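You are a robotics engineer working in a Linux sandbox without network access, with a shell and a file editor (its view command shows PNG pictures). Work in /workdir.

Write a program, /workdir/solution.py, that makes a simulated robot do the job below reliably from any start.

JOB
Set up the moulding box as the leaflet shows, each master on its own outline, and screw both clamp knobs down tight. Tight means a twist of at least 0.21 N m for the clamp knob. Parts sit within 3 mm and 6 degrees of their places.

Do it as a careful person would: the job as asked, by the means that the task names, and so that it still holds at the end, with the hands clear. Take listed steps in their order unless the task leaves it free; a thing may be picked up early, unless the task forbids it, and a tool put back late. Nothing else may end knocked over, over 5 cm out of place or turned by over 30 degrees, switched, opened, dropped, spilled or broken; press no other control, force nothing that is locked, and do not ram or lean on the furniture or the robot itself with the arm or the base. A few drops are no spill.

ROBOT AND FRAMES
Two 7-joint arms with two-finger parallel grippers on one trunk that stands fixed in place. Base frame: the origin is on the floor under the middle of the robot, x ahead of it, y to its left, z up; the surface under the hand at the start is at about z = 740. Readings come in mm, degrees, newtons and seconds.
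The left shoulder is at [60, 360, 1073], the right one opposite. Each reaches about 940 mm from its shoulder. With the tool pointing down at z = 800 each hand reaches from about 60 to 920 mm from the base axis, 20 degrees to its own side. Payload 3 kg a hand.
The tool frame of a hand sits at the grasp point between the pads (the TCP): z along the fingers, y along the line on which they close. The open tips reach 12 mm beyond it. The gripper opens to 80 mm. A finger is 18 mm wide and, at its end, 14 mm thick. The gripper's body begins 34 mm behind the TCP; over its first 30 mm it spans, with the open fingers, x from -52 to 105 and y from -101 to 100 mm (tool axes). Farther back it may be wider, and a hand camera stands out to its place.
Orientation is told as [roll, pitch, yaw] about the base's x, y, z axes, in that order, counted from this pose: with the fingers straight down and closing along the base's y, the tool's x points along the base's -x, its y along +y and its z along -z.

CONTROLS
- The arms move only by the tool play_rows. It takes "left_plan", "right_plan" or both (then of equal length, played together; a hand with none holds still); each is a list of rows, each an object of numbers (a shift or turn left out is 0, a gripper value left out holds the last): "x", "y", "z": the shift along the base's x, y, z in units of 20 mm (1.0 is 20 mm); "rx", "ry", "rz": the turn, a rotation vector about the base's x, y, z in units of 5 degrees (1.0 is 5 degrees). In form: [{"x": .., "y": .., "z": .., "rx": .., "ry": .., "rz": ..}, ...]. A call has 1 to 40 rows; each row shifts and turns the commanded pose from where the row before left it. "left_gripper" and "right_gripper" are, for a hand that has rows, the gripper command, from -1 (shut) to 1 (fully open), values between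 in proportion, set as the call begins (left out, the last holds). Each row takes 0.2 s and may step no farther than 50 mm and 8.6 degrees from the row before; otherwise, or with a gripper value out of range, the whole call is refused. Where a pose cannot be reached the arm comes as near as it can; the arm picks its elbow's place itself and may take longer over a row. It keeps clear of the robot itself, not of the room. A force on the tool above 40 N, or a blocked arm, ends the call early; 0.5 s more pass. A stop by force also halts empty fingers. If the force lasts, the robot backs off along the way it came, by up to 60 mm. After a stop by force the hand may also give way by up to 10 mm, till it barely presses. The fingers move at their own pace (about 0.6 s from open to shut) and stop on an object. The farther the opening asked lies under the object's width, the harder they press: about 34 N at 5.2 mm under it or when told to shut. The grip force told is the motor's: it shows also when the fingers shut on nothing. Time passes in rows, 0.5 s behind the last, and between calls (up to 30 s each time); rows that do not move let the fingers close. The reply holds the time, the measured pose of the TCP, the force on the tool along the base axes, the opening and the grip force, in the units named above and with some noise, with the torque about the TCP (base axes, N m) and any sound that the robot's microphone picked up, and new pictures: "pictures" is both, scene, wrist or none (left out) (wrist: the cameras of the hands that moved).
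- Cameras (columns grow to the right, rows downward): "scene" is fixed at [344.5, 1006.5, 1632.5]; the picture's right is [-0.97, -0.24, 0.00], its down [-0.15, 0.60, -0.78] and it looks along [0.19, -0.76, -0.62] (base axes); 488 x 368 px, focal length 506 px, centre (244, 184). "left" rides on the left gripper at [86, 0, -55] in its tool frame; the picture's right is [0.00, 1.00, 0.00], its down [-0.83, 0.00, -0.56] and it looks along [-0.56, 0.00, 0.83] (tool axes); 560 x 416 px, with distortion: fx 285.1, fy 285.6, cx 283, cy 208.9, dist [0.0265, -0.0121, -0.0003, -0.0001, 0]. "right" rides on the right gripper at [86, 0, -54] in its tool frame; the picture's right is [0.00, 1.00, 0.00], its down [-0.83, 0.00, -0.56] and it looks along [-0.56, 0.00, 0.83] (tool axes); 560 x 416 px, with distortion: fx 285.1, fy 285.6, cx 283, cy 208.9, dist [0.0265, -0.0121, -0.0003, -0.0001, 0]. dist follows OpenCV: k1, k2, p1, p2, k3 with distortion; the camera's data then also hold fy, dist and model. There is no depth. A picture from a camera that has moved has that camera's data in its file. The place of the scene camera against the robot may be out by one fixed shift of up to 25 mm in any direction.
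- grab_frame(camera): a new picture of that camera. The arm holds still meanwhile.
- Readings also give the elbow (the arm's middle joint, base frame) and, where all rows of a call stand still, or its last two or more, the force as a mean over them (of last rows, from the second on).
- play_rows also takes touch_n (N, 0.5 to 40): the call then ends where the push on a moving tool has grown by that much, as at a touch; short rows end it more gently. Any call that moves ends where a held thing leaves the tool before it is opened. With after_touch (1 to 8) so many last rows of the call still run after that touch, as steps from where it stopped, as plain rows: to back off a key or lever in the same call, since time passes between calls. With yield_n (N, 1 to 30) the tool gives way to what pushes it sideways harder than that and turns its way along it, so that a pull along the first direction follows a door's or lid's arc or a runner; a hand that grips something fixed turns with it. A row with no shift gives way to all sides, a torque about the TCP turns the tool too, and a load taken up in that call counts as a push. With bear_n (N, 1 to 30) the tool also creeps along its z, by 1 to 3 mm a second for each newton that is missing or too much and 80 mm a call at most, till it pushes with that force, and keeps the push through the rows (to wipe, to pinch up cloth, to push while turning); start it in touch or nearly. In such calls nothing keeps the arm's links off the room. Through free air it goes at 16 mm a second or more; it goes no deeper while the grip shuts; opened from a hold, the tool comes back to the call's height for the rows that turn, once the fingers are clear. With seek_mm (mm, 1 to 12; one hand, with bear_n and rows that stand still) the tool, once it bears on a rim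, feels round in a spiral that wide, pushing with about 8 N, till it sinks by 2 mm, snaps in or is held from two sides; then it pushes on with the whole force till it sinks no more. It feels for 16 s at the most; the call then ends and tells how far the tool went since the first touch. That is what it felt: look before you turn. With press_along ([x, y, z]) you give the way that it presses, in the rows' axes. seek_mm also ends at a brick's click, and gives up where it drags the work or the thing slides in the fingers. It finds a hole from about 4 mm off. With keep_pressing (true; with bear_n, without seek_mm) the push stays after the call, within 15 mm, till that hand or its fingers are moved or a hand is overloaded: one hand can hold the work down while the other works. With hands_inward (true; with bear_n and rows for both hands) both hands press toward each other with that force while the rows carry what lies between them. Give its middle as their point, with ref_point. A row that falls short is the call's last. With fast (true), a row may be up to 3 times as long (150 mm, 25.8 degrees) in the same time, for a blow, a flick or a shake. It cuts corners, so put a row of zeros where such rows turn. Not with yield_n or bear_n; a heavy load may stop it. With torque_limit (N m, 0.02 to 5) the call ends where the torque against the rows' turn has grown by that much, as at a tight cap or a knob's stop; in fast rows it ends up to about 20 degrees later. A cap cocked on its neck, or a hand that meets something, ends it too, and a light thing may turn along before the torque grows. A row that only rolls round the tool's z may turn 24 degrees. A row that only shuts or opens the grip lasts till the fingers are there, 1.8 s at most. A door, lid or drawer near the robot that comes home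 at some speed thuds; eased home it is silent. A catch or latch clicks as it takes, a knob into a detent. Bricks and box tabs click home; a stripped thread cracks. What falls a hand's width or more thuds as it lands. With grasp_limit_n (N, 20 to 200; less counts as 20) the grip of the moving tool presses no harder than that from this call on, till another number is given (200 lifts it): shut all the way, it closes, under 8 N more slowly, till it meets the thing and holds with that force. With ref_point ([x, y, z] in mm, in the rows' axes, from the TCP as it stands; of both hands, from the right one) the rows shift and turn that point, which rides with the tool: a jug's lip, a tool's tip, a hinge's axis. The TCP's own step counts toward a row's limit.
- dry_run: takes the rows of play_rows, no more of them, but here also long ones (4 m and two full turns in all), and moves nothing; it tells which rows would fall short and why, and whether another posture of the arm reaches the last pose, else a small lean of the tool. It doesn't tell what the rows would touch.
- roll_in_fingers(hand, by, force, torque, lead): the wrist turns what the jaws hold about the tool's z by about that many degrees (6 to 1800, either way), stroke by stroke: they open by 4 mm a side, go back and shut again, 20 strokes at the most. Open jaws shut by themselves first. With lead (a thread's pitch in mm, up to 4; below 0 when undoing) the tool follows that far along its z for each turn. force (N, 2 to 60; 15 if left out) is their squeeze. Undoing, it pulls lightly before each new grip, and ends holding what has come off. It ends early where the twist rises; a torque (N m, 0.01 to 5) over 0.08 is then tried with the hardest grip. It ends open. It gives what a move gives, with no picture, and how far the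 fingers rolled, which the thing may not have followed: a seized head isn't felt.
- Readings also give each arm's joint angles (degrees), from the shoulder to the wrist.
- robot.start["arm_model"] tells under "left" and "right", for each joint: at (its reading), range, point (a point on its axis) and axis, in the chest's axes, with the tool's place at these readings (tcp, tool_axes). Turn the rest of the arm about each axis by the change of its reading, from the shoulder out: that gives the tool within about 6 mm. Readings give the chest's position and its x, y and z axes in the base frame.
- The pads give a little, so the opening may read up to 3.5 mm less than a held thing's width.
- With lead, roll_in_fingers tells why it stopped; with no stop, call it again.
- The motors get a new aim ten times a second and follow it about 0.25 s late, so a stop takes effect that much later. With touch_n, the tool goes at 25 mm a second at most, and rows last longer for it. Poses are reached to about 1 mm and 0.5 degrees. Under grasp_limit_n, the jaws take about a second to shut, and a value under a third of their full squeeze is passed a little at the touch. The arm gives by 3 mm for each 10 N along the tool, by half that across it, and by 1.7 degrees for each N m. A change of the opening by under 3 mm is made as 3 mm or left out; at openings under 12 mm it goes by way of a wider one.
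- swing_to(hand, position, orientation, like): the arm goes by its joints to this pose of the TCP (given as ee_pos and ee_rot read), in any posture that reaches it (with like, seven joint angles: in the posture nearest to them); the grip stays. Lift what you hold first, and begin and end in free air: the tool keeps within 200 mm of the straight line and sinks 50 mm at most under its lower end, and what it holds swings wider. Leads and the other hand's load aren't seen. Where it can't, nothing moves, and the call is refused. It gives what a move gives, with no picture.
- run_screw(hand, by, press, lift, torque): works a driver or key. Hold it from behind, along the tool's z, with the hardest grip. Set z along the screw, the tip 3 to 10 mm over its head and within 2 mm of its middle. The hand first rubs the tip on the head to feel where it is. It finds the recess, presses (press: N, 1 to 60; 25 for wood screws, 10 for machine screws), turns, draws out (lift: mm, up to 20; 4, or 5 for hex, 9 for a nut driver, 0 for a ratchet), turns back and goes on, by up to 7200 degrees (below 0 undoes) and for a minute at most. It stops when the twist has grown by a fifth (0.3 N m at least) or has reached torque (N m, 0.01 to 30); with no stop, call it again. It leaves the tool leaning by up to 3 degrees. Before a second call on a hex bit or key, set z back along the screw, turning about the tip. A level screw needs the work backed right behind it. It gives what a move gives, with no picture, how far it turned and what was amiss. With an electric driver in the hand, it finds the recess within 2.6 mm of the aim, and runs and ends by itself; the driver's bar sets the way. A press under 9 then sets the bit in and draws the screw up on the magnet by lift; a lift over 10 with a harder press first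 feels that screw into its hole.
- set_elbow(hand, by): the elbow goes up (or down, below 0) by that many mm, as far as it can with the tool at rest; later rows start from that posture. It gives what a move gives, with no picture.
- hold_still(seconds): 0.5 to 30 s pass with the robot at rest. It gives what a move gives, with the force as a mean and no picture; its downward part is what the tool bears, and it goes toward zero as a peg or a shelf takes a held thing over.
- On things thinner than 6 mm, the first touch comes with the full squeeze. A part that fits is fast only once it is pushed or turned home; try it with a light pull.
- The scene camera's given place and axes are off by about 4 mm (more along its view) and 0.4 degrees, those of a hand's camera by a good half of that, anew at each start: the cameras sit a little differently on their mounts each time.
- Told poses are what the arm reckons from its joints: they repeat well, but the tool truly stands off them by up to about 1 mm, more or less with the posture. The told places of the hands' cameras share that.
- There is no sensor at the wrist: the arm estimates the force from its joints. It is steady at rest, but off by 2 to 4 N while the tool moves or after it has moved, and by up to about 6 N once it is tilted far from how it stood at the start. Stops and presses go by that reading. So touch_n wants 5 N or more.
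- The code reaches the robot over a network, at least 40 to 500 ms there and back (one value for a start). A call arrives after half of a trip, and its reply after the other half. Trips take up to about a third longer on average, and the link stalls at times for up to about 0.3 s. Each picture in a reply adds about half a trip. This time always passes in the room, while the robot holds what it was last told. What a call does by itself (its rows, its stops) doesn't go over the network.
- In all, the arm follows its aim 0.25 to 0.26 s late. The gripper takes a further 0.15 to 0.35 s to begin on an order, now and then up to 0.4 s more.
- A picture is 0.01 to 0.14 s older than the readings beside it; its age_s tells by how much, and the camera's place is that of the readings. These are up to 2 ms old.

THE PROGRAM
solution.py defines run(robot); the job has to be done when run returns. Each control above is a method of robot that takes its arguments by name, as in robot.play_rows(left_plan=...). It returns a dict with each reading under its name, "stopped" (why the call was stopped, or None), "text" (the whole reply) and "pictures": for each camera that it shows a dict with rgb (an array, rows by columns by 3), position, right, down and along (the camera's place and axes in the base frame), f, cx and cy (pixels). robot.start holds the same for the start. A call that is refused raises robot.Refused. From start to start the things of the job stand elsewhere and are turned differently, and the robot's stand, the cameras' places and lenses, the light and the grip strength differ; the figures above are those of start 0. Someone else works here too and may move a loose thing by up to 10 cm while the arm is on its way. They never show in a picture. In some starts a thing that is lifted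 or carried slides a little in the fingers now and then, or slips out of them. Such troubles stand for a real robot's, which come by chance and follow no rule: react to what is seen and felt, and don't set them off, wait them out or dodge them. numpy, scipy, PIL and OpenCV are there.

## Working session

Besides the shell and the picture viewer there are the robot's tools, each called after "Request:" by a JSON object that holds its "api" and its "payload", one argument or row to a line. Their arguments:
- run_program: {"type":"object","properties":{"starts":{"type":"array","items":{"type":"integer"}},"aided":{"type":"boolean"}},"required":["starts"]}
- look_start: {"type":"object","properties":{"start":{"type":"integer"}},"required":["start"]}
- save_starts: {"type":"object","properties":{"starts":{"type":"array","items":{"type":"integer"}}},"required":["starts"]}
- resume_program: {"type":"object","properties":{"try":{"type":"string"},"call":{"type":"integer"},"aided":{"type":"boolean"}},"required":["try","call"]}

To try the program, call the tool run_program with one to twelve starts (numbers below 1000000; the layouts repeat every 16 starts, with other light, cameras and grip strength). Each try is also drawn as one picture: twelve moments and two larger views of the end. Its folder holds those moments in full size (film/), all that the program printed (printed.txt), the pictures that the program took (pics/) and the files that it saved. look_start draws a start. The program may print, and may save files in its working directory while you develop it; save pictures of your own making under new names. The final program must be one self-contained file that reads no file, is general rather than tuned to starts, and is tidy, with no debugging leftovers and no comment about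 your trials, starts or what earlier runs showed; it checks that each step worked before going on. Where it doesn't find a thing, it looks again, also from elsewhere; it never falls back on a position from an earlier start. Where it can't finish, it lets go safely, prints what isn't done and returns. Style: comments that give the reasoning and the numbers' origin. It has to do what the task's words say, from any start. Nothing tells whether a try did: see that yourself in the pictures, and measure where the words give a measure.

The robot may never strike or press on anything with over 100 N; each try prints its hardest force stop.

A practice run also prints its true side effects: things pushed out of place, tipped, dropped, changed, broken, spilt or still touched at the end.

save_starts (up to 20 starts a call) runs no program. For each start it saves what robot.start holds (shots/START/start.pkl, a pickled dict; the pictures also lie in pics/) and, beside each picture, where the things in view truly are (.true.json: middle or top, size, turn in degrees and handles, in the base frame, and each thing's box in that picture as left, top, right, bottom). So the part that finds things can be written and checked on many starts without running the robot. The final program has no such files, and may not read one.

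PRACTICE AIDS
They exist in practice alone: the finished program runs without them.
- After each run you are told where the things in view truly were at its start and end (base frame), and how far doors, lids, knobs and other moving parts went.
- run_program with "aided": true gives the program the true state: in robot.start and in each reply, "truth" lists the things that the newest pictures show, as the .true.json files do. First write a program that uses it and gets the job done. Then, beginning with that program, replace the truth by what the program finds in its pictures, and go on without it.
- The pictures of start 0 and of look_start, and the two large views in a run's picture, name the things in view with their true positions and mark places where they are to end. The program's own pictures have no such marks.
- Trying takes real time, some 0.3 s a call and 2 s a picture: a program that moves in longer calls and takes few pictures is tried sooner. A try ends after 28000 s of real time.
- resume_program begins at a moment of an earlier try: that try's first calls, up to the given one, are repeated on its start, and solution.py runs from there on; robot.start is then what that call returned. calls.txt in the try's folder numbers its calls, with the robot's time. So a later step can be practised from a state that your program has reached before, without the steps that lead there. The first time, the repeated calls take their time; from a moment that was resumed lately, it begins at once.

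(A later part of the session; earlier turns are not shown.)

View /workdir/dev/sheet_scene.png

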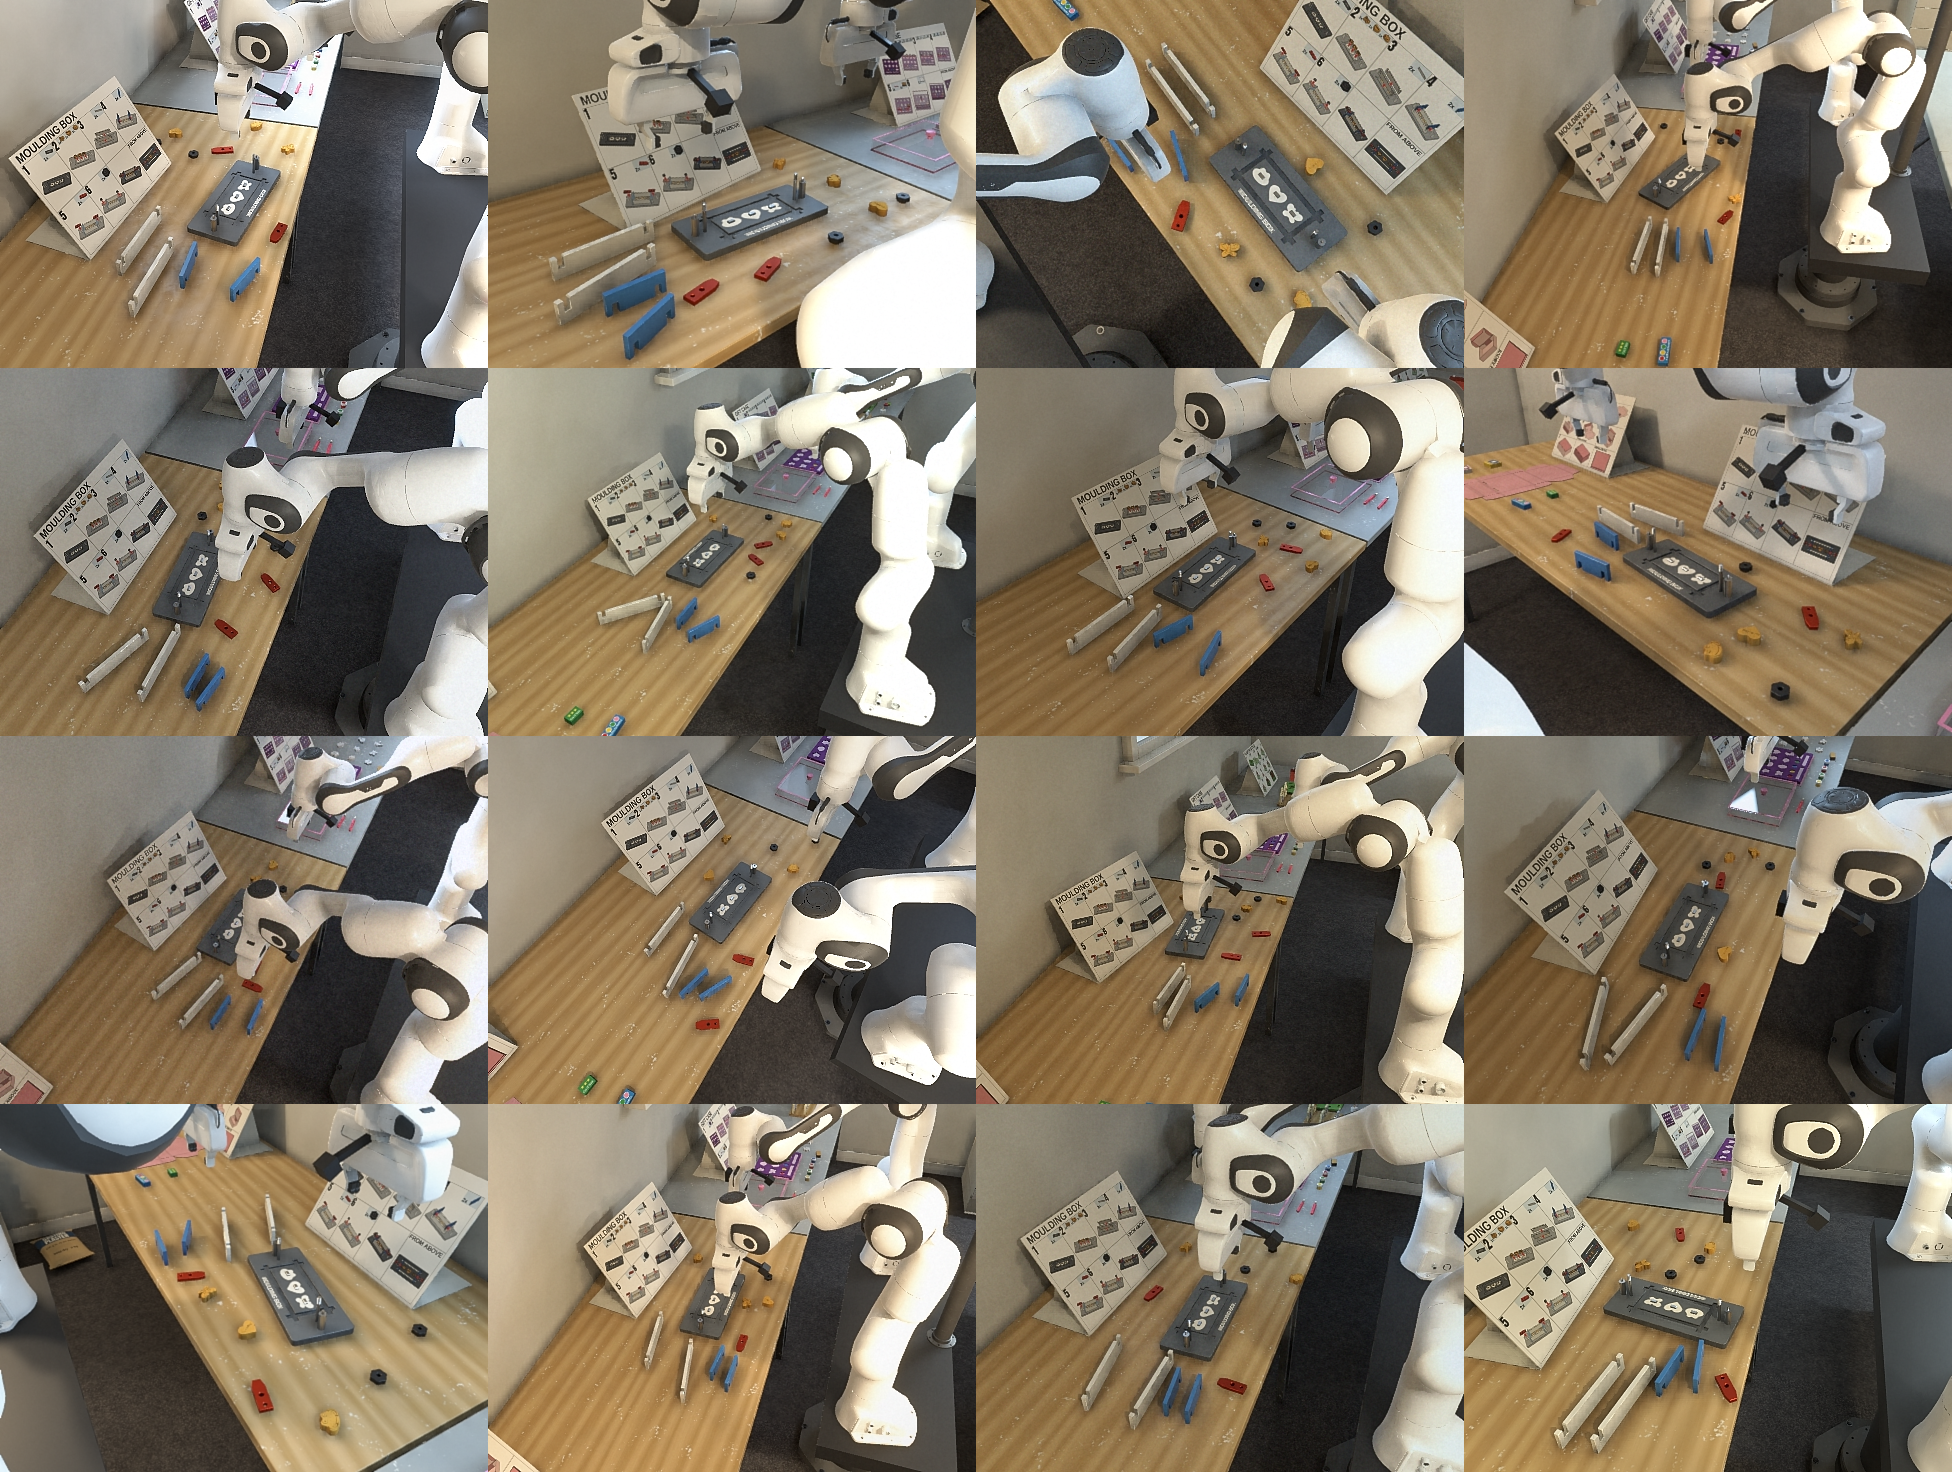

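View /workdir/dev/sheet_left.png

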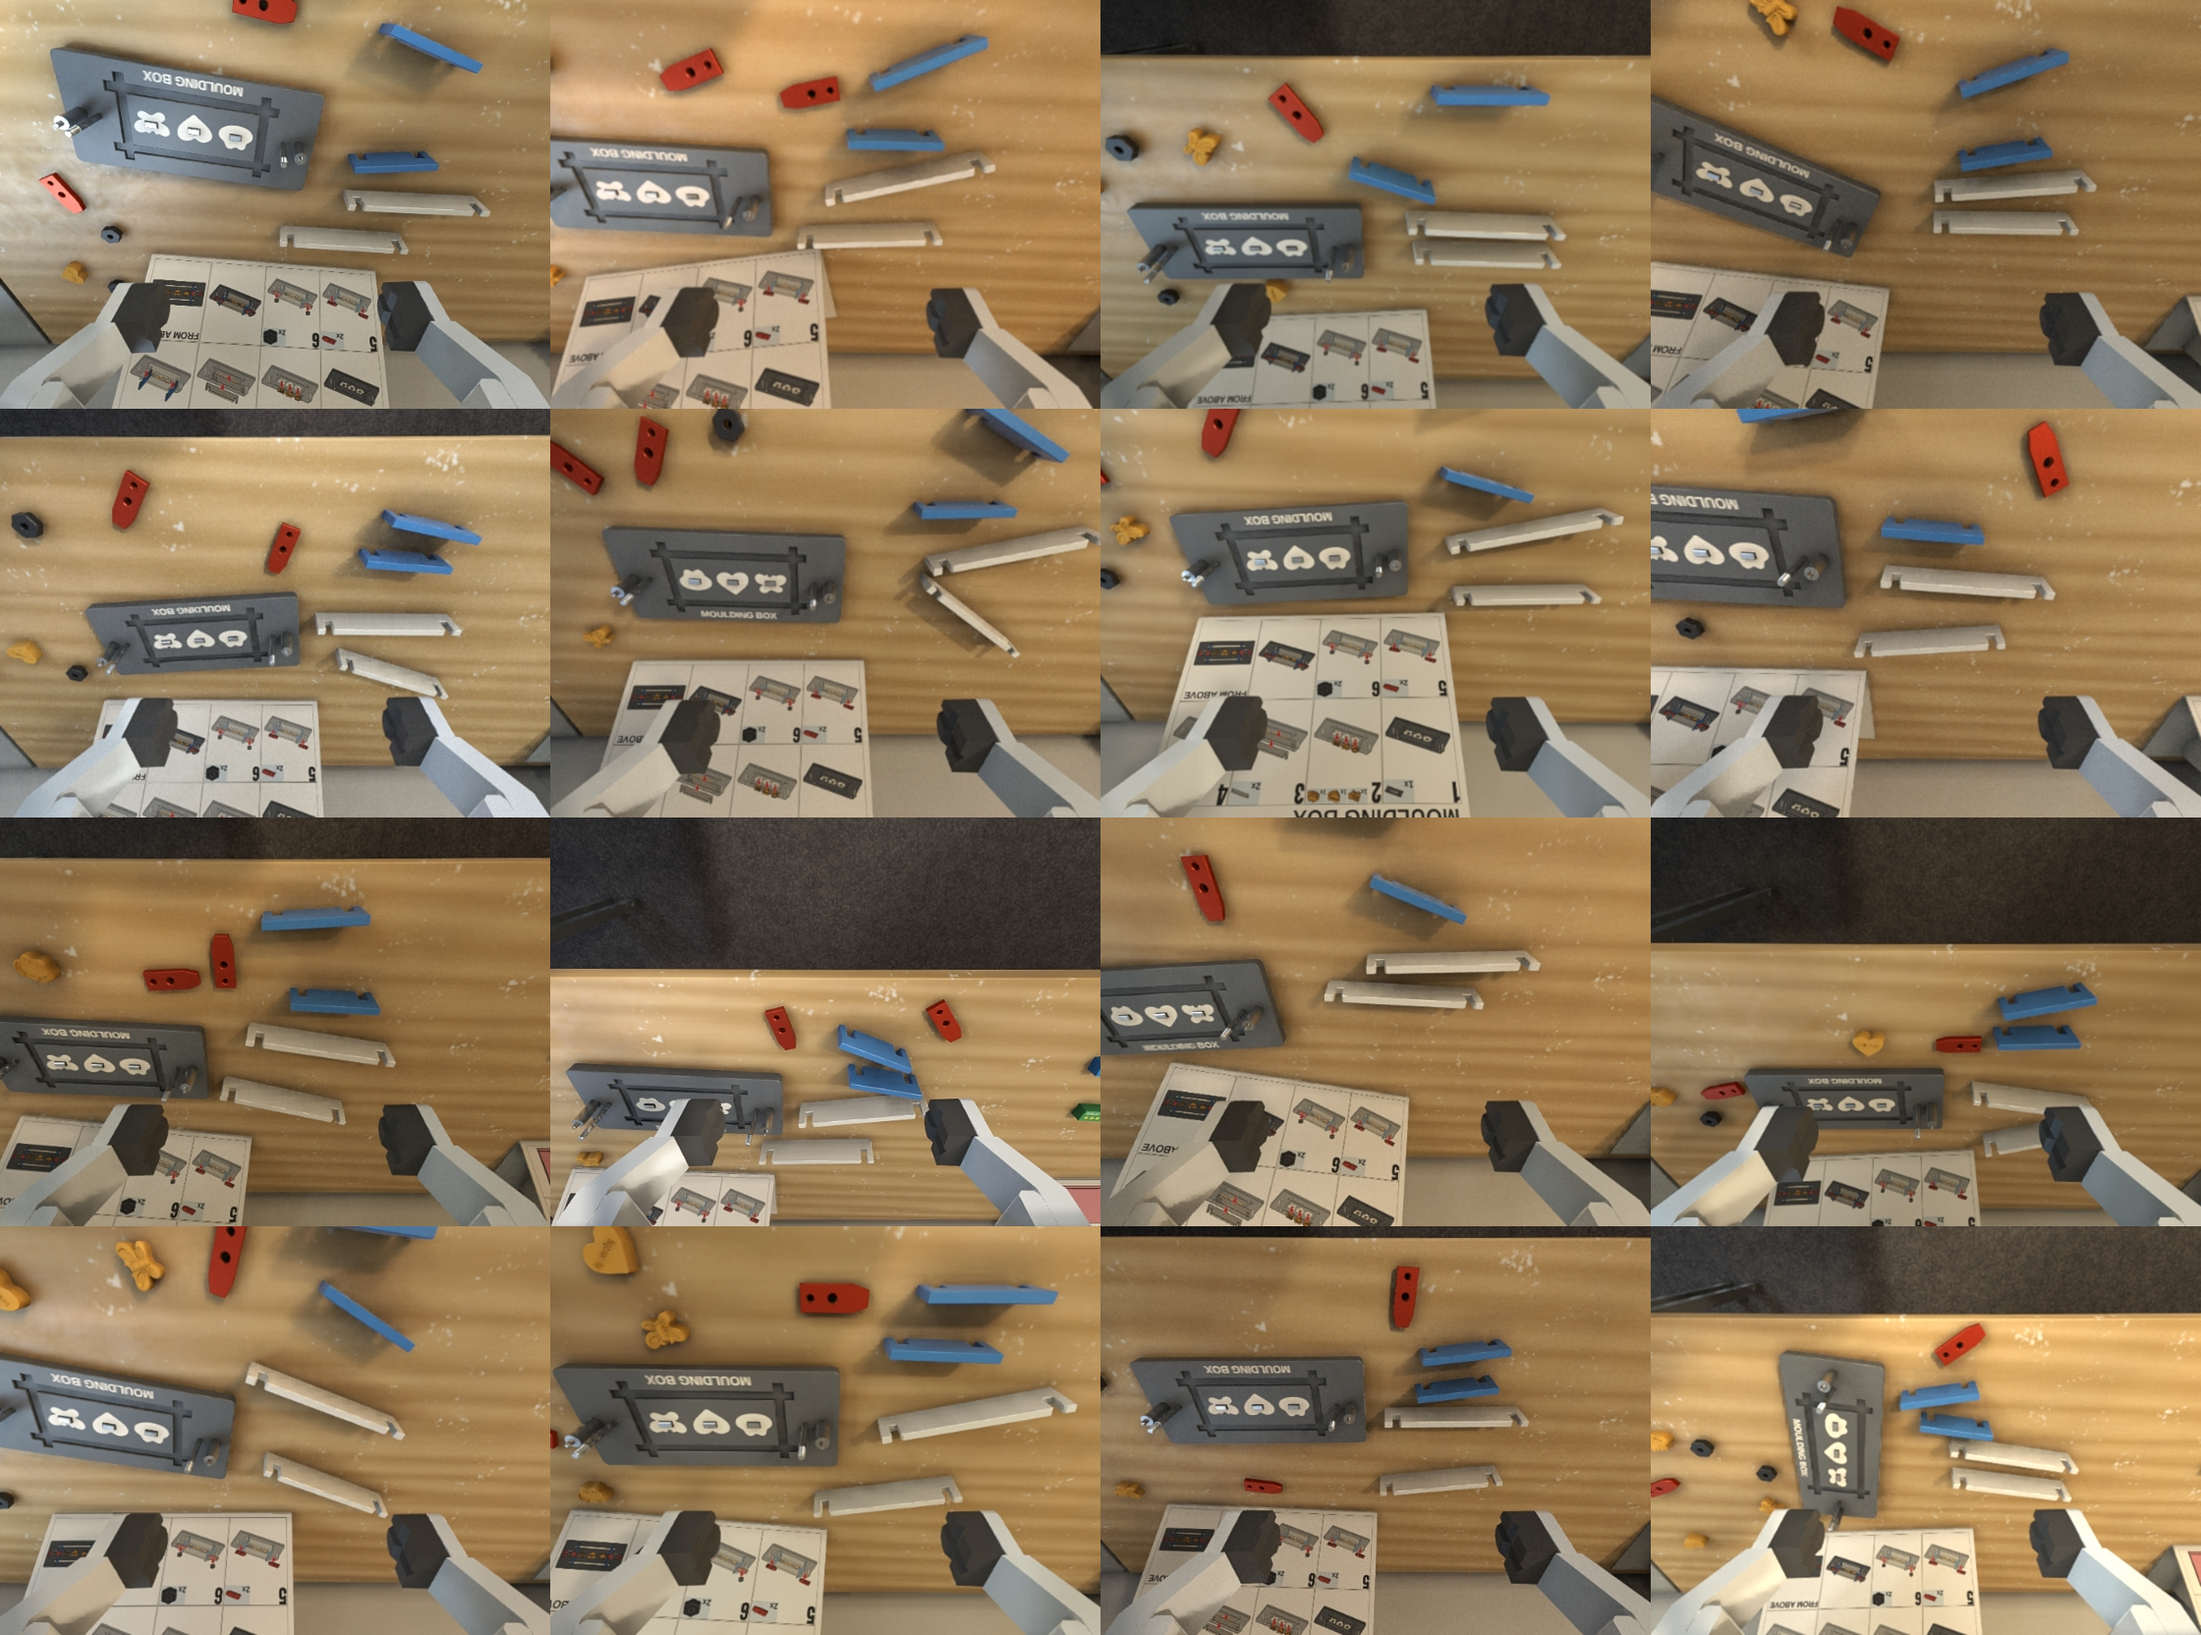

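View /workdir/dev/sheet_right.png

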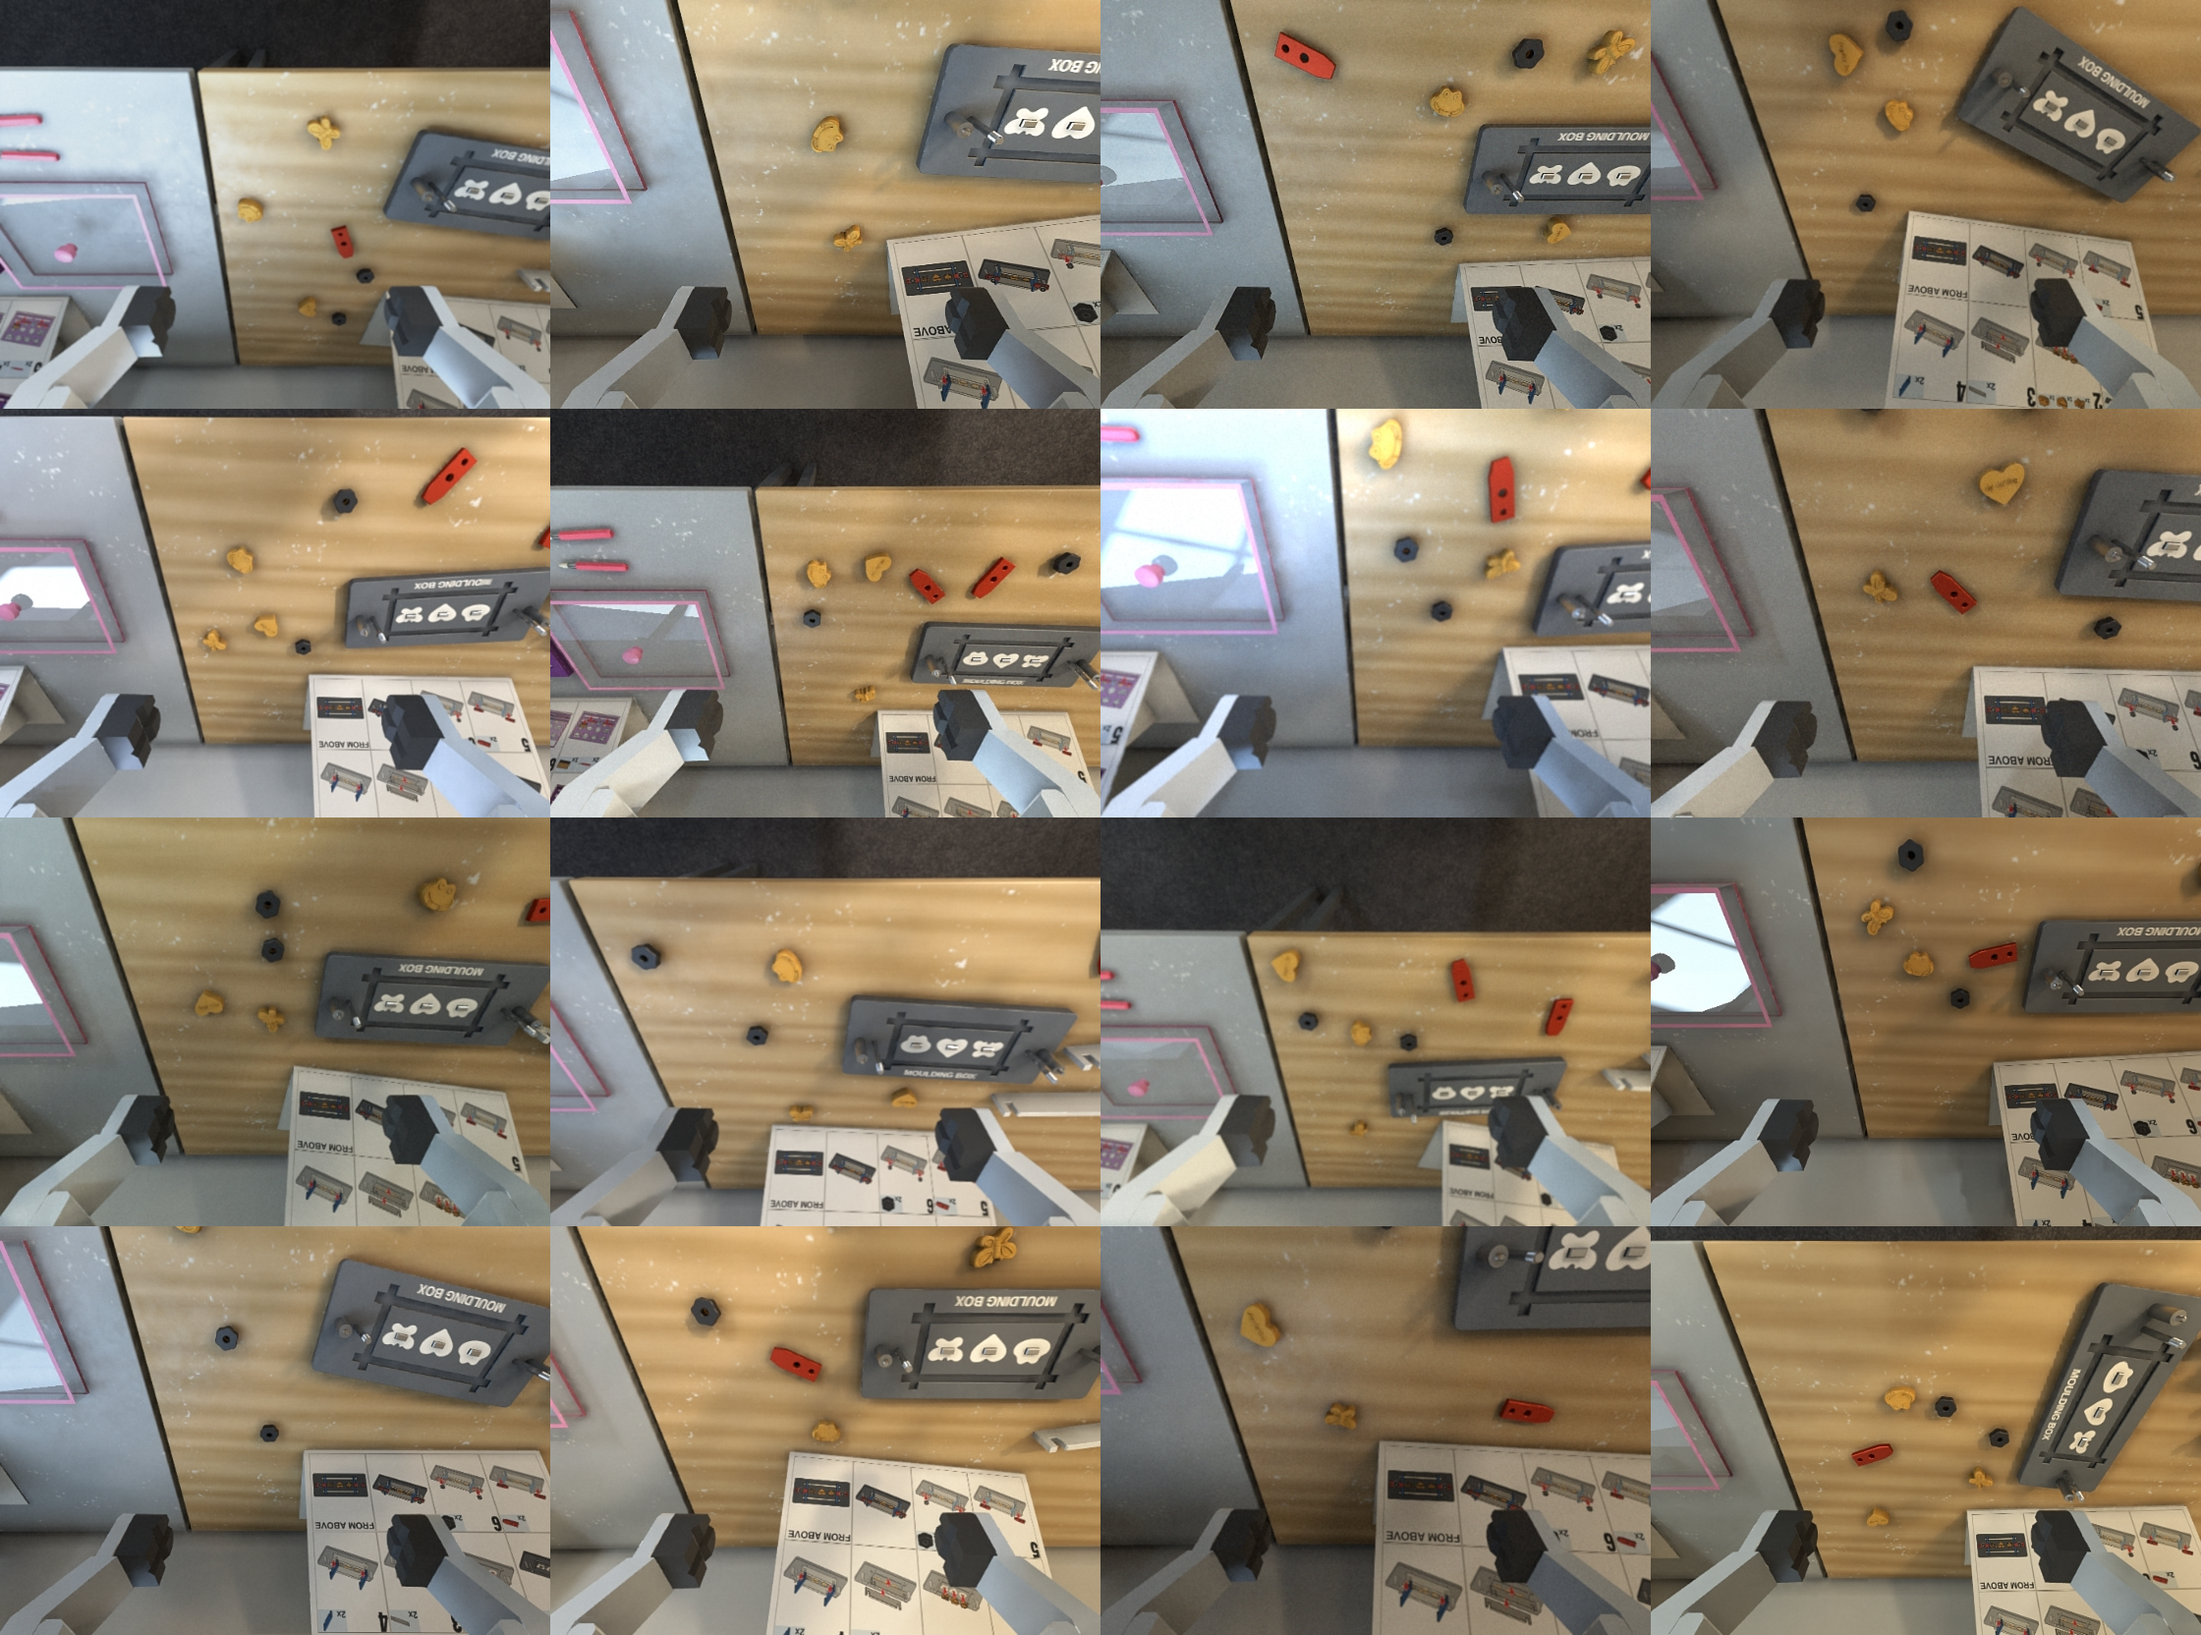

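```bash
cd /workdir; cat > dev/lib0.py <<'E'
import numpy as np, pickle, time
from scipy.spatial.transform import Rotation as Rot
R0=np.diag([-1.,1,-1])
def rot(rpy): return Rot.from_euler('xyz',rpy,degrees=True).as_matrix()@R0
class B:
    def __init__(s,robot):
        s.r=robot; s.last=robot.start; s.n=0; s.shots=[]
    def pose(s,h): return np.array(s.last[h+'_ee_pos']),rot(s.last[h+'_ee_rot'])
    def rows(s,h,p,R,step=45,ang=8):
        p0,Ra=s.pose(h); d=np.array(p)-p0; rv=np.degrees(Rot.from_matrix(R@Ra.T).as_rotvec())
        n=int(max(1,np.ceil(np.linalg.norm(d)/step),np.ceil(np.linalg.norm(rv)/ang)))
        return [dict(x=d[0]/n/20,y=d[1]/n/20,z=d[2]/n/20,rx=rv[0]/n/5,ry=rv[1]/n/5,rz=rv[2]/n/5) for _ in range(n)]
    def go(s,h,p,R,step=45,ang=8,**k):
        rows=s.rows(h,p,R,step,ang)
        s.last=s.r.play_rows(**{h+'_plan':rows},**k)
        q,Q=s.pose(h)
        print('go',h,np.round(p,1),'err',np.round(q-p,1),np.round(np.degrees(Rot.from_matrix(Q@R.T).as_rotvec()),2),s.last['stopped'],s.last[h+'_joint angles'],'t',s.last['t'])
        return s.last
    def shot(s,h,name):
        r=s.r.grab_frame(camera=h)
        pic=r['pictures'][h]; pic=dict(pic); pic['name']=name; pic['ee']=s.pose(h); pic['truth']=r.get('truth')
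        s.shots.append(pic)
        return r
    def save(s): pickle.dump(s.shots,open('shots.pkl','wb'))
CAM=np.array([86,0,-55.]); LOOK=np.array([-.56,0,.83])/np.hypot(.56,.83)
def view(target,dist,rpy):
    R=rot(rpy)
    return np.array(target)-R@LOOK*dist-R@CAM,R
E
cat dev/lib0.py > solution.py; cat >> solution.py <<'E'
def run(robot):
    b=B(robot)
    print(robot.start.keys()); print(robot.start['truth'])
    # leaflet
    b.go('right',[500,-400,1050],rot([0,0,0]))
    c=np.array([870,74,873.]); u=np.array([np.cos(np.radians(-81)),np.sin(np.radians(-81)),0]); n=np.array([-u[1],u[0],0])
    up=np.array([0,0,.85])+.5*n
    for i,(a,h) in enumerate([(-150,60),(-50,60),(50,60),(150,60),(150,-60),(50,-60),(-50,-60),(-150,-60)]):
        p,R=view(c+a*u+h*up,185,[0,-22,9]); b.go('left',p,R); r=b.shot('left','leaf%d'%i)
    print(r.keys()); print(r['text'])
    b.go('left',[600,40,1000],rot([0,0,0]))
    c=np.array([653,40,755.]); u=np.array([np.cos(np.radians(-93)),np.sin(np.radians(-93)),0])
    for a in (0,):
        p,R=view(c+a*u,220,[0,34,-3]); b.go('left',p,R); b.shot('left','board_top')
    for a in (-110,0,110):
        p,R=view(c+a*u,190,[0,0,-3]); b.go('left',p,R); b.shot('left','board_obl')
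    for a in (110,0,-110):
        p,R=view(c+a*u,190,[0,34,-3]); b.go('left',p,R); b.shot('left','board_top')
    b.save()
E
```

```text
(no output)
```

Request:
{"api": "run_program", "payload": {
  "starts": [1],
  "aided": true
}}

```text
start 1: the program ran to its end; ended at 27 s after 32 calls; force stops 0; side effects: none; picture: runs/003_start1/film.png
truly, at the start (base frame, mm): moulding board middle [653.0, 40.0, 782.0], turned -93.0 degrees; frog master middle [669.0, -237.0, 749.0], turned -36.0 degrees; heart master middle [512.0, -212.0, 749.0], turned -4.0 degrees; butterfly master middle [830.0, -203.0, 749.0], turned 126.0 degrees; long wall middle [625.0, 382.0, 762.0], turned -76.0 degrees; end wall middle [488.0, 381.0, 762.0], turned -69.0 degrees; clamp strap middle [501.0, 128.0, 745.0], turned 110.0 degrees; long wall middle [723.0, 343.0, 762.0], turned -88.0 degrees; end wall middle [571.0, 361.0, 762.0], turned -91.0 degrees; clamp strap middle [523.0, 261.0, 745.0], turned 101.0 degrees; clamp knob middle [490.0, -40.0, 748.0], turned -152.0 degrees; clamp knob middle [508.0, -290.0, 748.0], turned -102.0 degrees; leaflet middle [895.0, 78.0, 873.0], turned -81.0 degrees
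truly, at the end (base frame, mm): moulding board middle [653.0, 40.0, 782.0], turned -93.0 degrees; frog master middle [669.0, -237.0, 749.0], turned -36.0 degrees; heart master middle [512.0, -212.0, 749.0], turned -4.0 degrees; butterfly master middle [830.0, -203.0, 749.0], turned 126.0 degrees; long wall middle [625.0, 382.0, 762.0], turned -76.0 degrees; end wall middle [488.0, 381.0, 762.0], turned -69.0 degrees; clamp strap middle [501.0, 128.0, 745.0], turned 110.0 degrees; long wall middle [723.0, 343.0, 762.0], turned -88.0 degrees; end wall middle [571.0, 361.0, 762.0], turned -91.0 degrees; clamp strap middle [523.0, 261.0, 745.0], turned 101.0 degrees; clamp knob middle [490.0, -40.0, 748.0], turned -152.0 degrees; clamp knob middle [508.0, -290.0, 748.0], turned -102.0 degrees; leaflet middle [895.0, 78.0, 873.0], turned -81.0 degrees; case lid middle [648.0, -610.0, 770.0], turned -90.0 degrees; chubby brush middle [506.0, -640.0, 746.0], turned -92.0 degrees; chubby brush middle [458.0, -640.0, 746.0], turned -87.0 degrees
t_top_z': [740.0, 757.0]}, {'name': 'clamp knob', 'centre': [508.0, -290.0, 748.0], 'size': [32.0, 32.0, 17.0], 'yaw': -102.0, 'tilt': 0, 'foot_top_z': [740.0, 757.0]}, {'name': 'leaflet', 'centre': [895.0, 78.0, 873.0], 'size': [420.0, 193.0, 265.0], 'yaw': -81.0, 'tilt': 0, 'foot_top_z': [740.0, 1005.0]}]
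go right [ 500 -400 1050] err [-0.5 -0.4 -0.3] [ 0.1 -0.1  0.1] None [-0.8, -17.0, -4.4, 140.3, -1.4, 56.5, -4.3] t 1.6
go left [ 823.8  218.5 1008.7] err [-0.9 -0.4  0.5] [-0.21  0.17  0.13] None [10.8, 34.4, 0.9, 84.8, -12.1, 40.9, 28.4] t 3.6
go left [ 839.4  119.8 1008.7] err [ 0.6  0.  -0.9] [ 0.05 -0.3   0.  ] None [18.5, 43.6, 0.3, 69.2, -14.0, 48.1, 35.4] t 5.2
go left [ 855.1   21.  1008.7] err [-1.6  5.6  0.2] [ 0.02 -0.1   0.1 ] None [25.2, 68.0, 0.2, 25.5, -13.4, 68.6, 37.3] t 6.6
go left [ 870.7  -77.8 1008.7] err [-18.1 103.2   0.3] [ 0.11 -0.08 -0.16] None [25.2, 68.6, 0.5, 24.3, -13.6, 69.2, 37.0] t 7.7
go left [811.4 -87.1 906.7] err [16.  50.7 44.7] [ 0.12 -0.18 -0.16] None [31.8, 71.4, -6.5, 27.6, -8.6, 64.1, 42.0] t 9.0
go left [795.8  11.6 906.7] err [ 0.3 -0.4  0.7] [-0.26 -0.14 -0.01] None [28.4, 51.1, -2.1, 70.5, -16.7, 41.5, 47.3] t 10.5
go left [780.2 110.4 906.7] err [ 0.   0.  -0.8] [-0.03  0.2  -0.2 ] None [22.2, 40.3, -2.6, 90.2, -17.0, 31.4, 42.4] t 11.8
go left [764.5 209.2 906.7] err [ 0.1 -0.2  0. ] [-0.02  0.1   0.2 ] None [14.8, 33.3, -2.7, 102.8, -16.1, 24.3, 35.6] t 13.2
dict_keys(['stopped', 'text', 'taken', 'truth', 'pictures'])
taken
go left [ 600   40 1000] err [-0.9  0.5 -0.7] [ 0.  -0.4  0.1] None [21.4, 17.5, 10.1, 106.5, -3.9, 56.1, 33.3] t 15.1
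go left [693.5  37.9 881.3] err [-10.9   0.9  14.5] [-0.02 -4.    0.39] None [21.0, 72.2, 10.0, 26.8, 2.1, 109.1, 24.2] t 17.1
go left [638.5 150.9 857.5] err [-0.4 -0.   0.9] [ 0.08 -0.3  -0.2 ] None [14.2, 28.2, 5.9, 113.2, -4.7, 38.5, 19.9] t 19.3
go left [632.8  41.1 857.5] err [ 0.  -0.1 -0.4] [ 0.21  0.19 -0.1 ] None [22.7, 34.4, 7.0, 102.6, -5.8, 43.6, 29.7] t 20.6
go left [627.  -68.8 857.5] err [ 1.  -0.5 -0. ] [-0.1  -0.09  0.2 ] None [30.9, 43.4, 7.6, 86.7, -6.8, 50.2, 38.0] t 22.0
go left [687.7 -72.  851.3] err [-24.5   1.3   2.8] [ -0.96 -13.47   0.24] None [29.1, 73.2, 11.1, 31.0, 0.1, 93.7, 31.1] t 23.7
go left [693.5  37.9 851.3] err [-27.3 -89.4   2.4] [ -0.85 -11.17   0.14] None [28.1, 76.5, 10.9, 24.9, 0.7, 98.7, 29.6] t 24.6
go left [699.2 147.7 851.3] err [-0.  -1.7 -0.7] [-0.01 -0.2  -0.1 ] None [12.6, 66.6, 8.0, 43.6, 0.9, 102.9, 14.7] t 27.3
```

```bash
cd /workdir; ls runs/003_start1 runs/003_start1/pics runs/003_start1/film; cat runs/003_start1/calls.txt | head -8; head -c 1500 runs/003_start1/printed.txt; cat > dev/sheet.py <<'E'
import sys,cv2,numpy as np
def sheet(ims,cols,out,rot=False,scale=1):
    ims=[cv2.rotate(i,cv2.ROTATE_180) if rot else i for i in ims]
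    if scale!=1: ims=[cv2.resize(i,None,fx=scale,fy=scale,interpolation=cv2.INTER_CUBIC if scale>1 else cv2.INTER_AREA) for i in ims]
    H=max(i.shape[0] for i in ims); W=max(i.shape[1] for i in ims)
    ims=[cv2.copyMakeBorder(i,0,H-i.shape[0],0,W-i.shape[1],cv2.BORDER_CONSTANT) for i in ims]
    while len(ims)%cols: ims.append(np.zeros_like(ims[0]))
    cv2.imwrite(out,np.vstack([np.hstack(ims[i:i+cols]) for i in range(0,len(ims),cols)]))
E
python3 -c "
import sys; sys.path.insert(0,'dev')
from sheet import *
import pickle
S=pickle.load(open('runs/003_start1/shots.pkl','rb'))
ims=[s['rgb'][:,:,::-1].copy() for s in S]
sheet([ims[i] for i in (0,1,2,7,6,5)],3,'dev/a.png',True,1.2)
sheet(ims[9:],3,'dev/b.png',True,1.2)
"
```

```text
runs/003_start1:
calls.txt
film
film.png
pics
printed.txt
shots.pkl
solution.py

runs/003_start1/film:
00_0s.png
01_0s.png
02_5s.png
03_5s.png
04_10s.png
05_10s.png
06_17s.png
07_17s.png
08_24s.png
09_24s.png
10_27s.png
11_27s.png

runs/003_start1/pics:
000_left.json
000_left.png
000_right.json
000_right.png
000_scene.json
000_scene.png
003_left.json
003_left.png
006_left.json
006_left.png
008_left.json
008_left.png
010_left.json
010_left.png
012_left.json
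012_left.png
015_left.json
015_left.png
017_left.json
017_left.png
019_left.json
019_left.png
023_left.json
023_left.png
025_left.json
025_left.png
027_left.json
027_left.png
029_left.json
029_left.png
032_left.json
032_left.png
034_left.json
034_left.png
036_left.json
036_left.png
1 1.6 s play_rows
2 3.6 s play_rows
3 3.7 s grab_frame
4 5.2 s play_rows
5 5.2 s grab_frame
6 6.6 s play_rows
7 6.7 s grab_frame
8 7.7 s play_rows
dict_keys(['stopped', 'text', 't', 'left_ee_pos', 'left_ee_rot', 'left_ft_force', 'left_ft_torque', 'left_width', 'left_grasp_force', 'left_joint angles', 'left_elbow', 'right_ee_pos', 'right_ee_rot', 'right_ft_force', 'right_ft_torque', 'right_width', 'right_grasp_force', 'right_joint angles', 'right_elbow', 'chest position', 'chest axes', 'truth', 'pictures', 'arm_model'])
[{'name': 'moulding board', 'centre': [653.0, 40.0, 782.0], 'size': [320.0, 140.0, 84.0], 'yaw': -93.0, 'tilt': 0, 'foot_top_z': [740.0, 824.0]}, {'name': 'frog master', 'centre': [669.0, -237.0, 749.0], 'size': [44.0, 33.0, 18.0], 'yaw': -36.0, 'tilt': 0, 'foot_top_z': [740.0, 758.0]}, {'name': 'heart master', 'centre': [512.0, -212.0, 749.0], 'size': [44.0, 36.0, 19.0], 'yaw': -4.0, 'tilt': 0, 'foot_top_z': [740.0, 759.0]}, {'name': 'butterfly master', 'centre': [830.0, -203.0, 749.0], 'size': [44.0, 31.0, 19.0], 'yaw': 126.0, 'tilt': 0, 'foot_top_z': [740.0, 759.0]}, {'name': 'long wall', 'centre': [625.0, 382.0, 762.0], 'size': [210.0, 10.0, 44.0], 'yaw': -76.0, 'tilt': 0, 'foot_top_z': [740.0, 784.0]}, {'name': 'end wall', 'centre': [488.0, 381.0, 762.0], 'size': [110.0, 10.0, 44.0], 'yaw': -69.0, 'tilt': 0, 'foot_top_z': [740.0, 784.0]}, {'name': 'clamp strap', 'centre': [501.0, 128.0, 745.0], 'size': [68.0, 26.0, 10.0], 'yaw': 110.0, 'tilt': 0, 'foot_top_z': [740.0, 750.0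]}, {'name': 'long wall', 'centre': [723.0, 343.0, 762.0], 'size': [210.0, 10.0, 44.0], 'yaw': -88.0, 'tilt': 0, 'foot_top_z': [7
```

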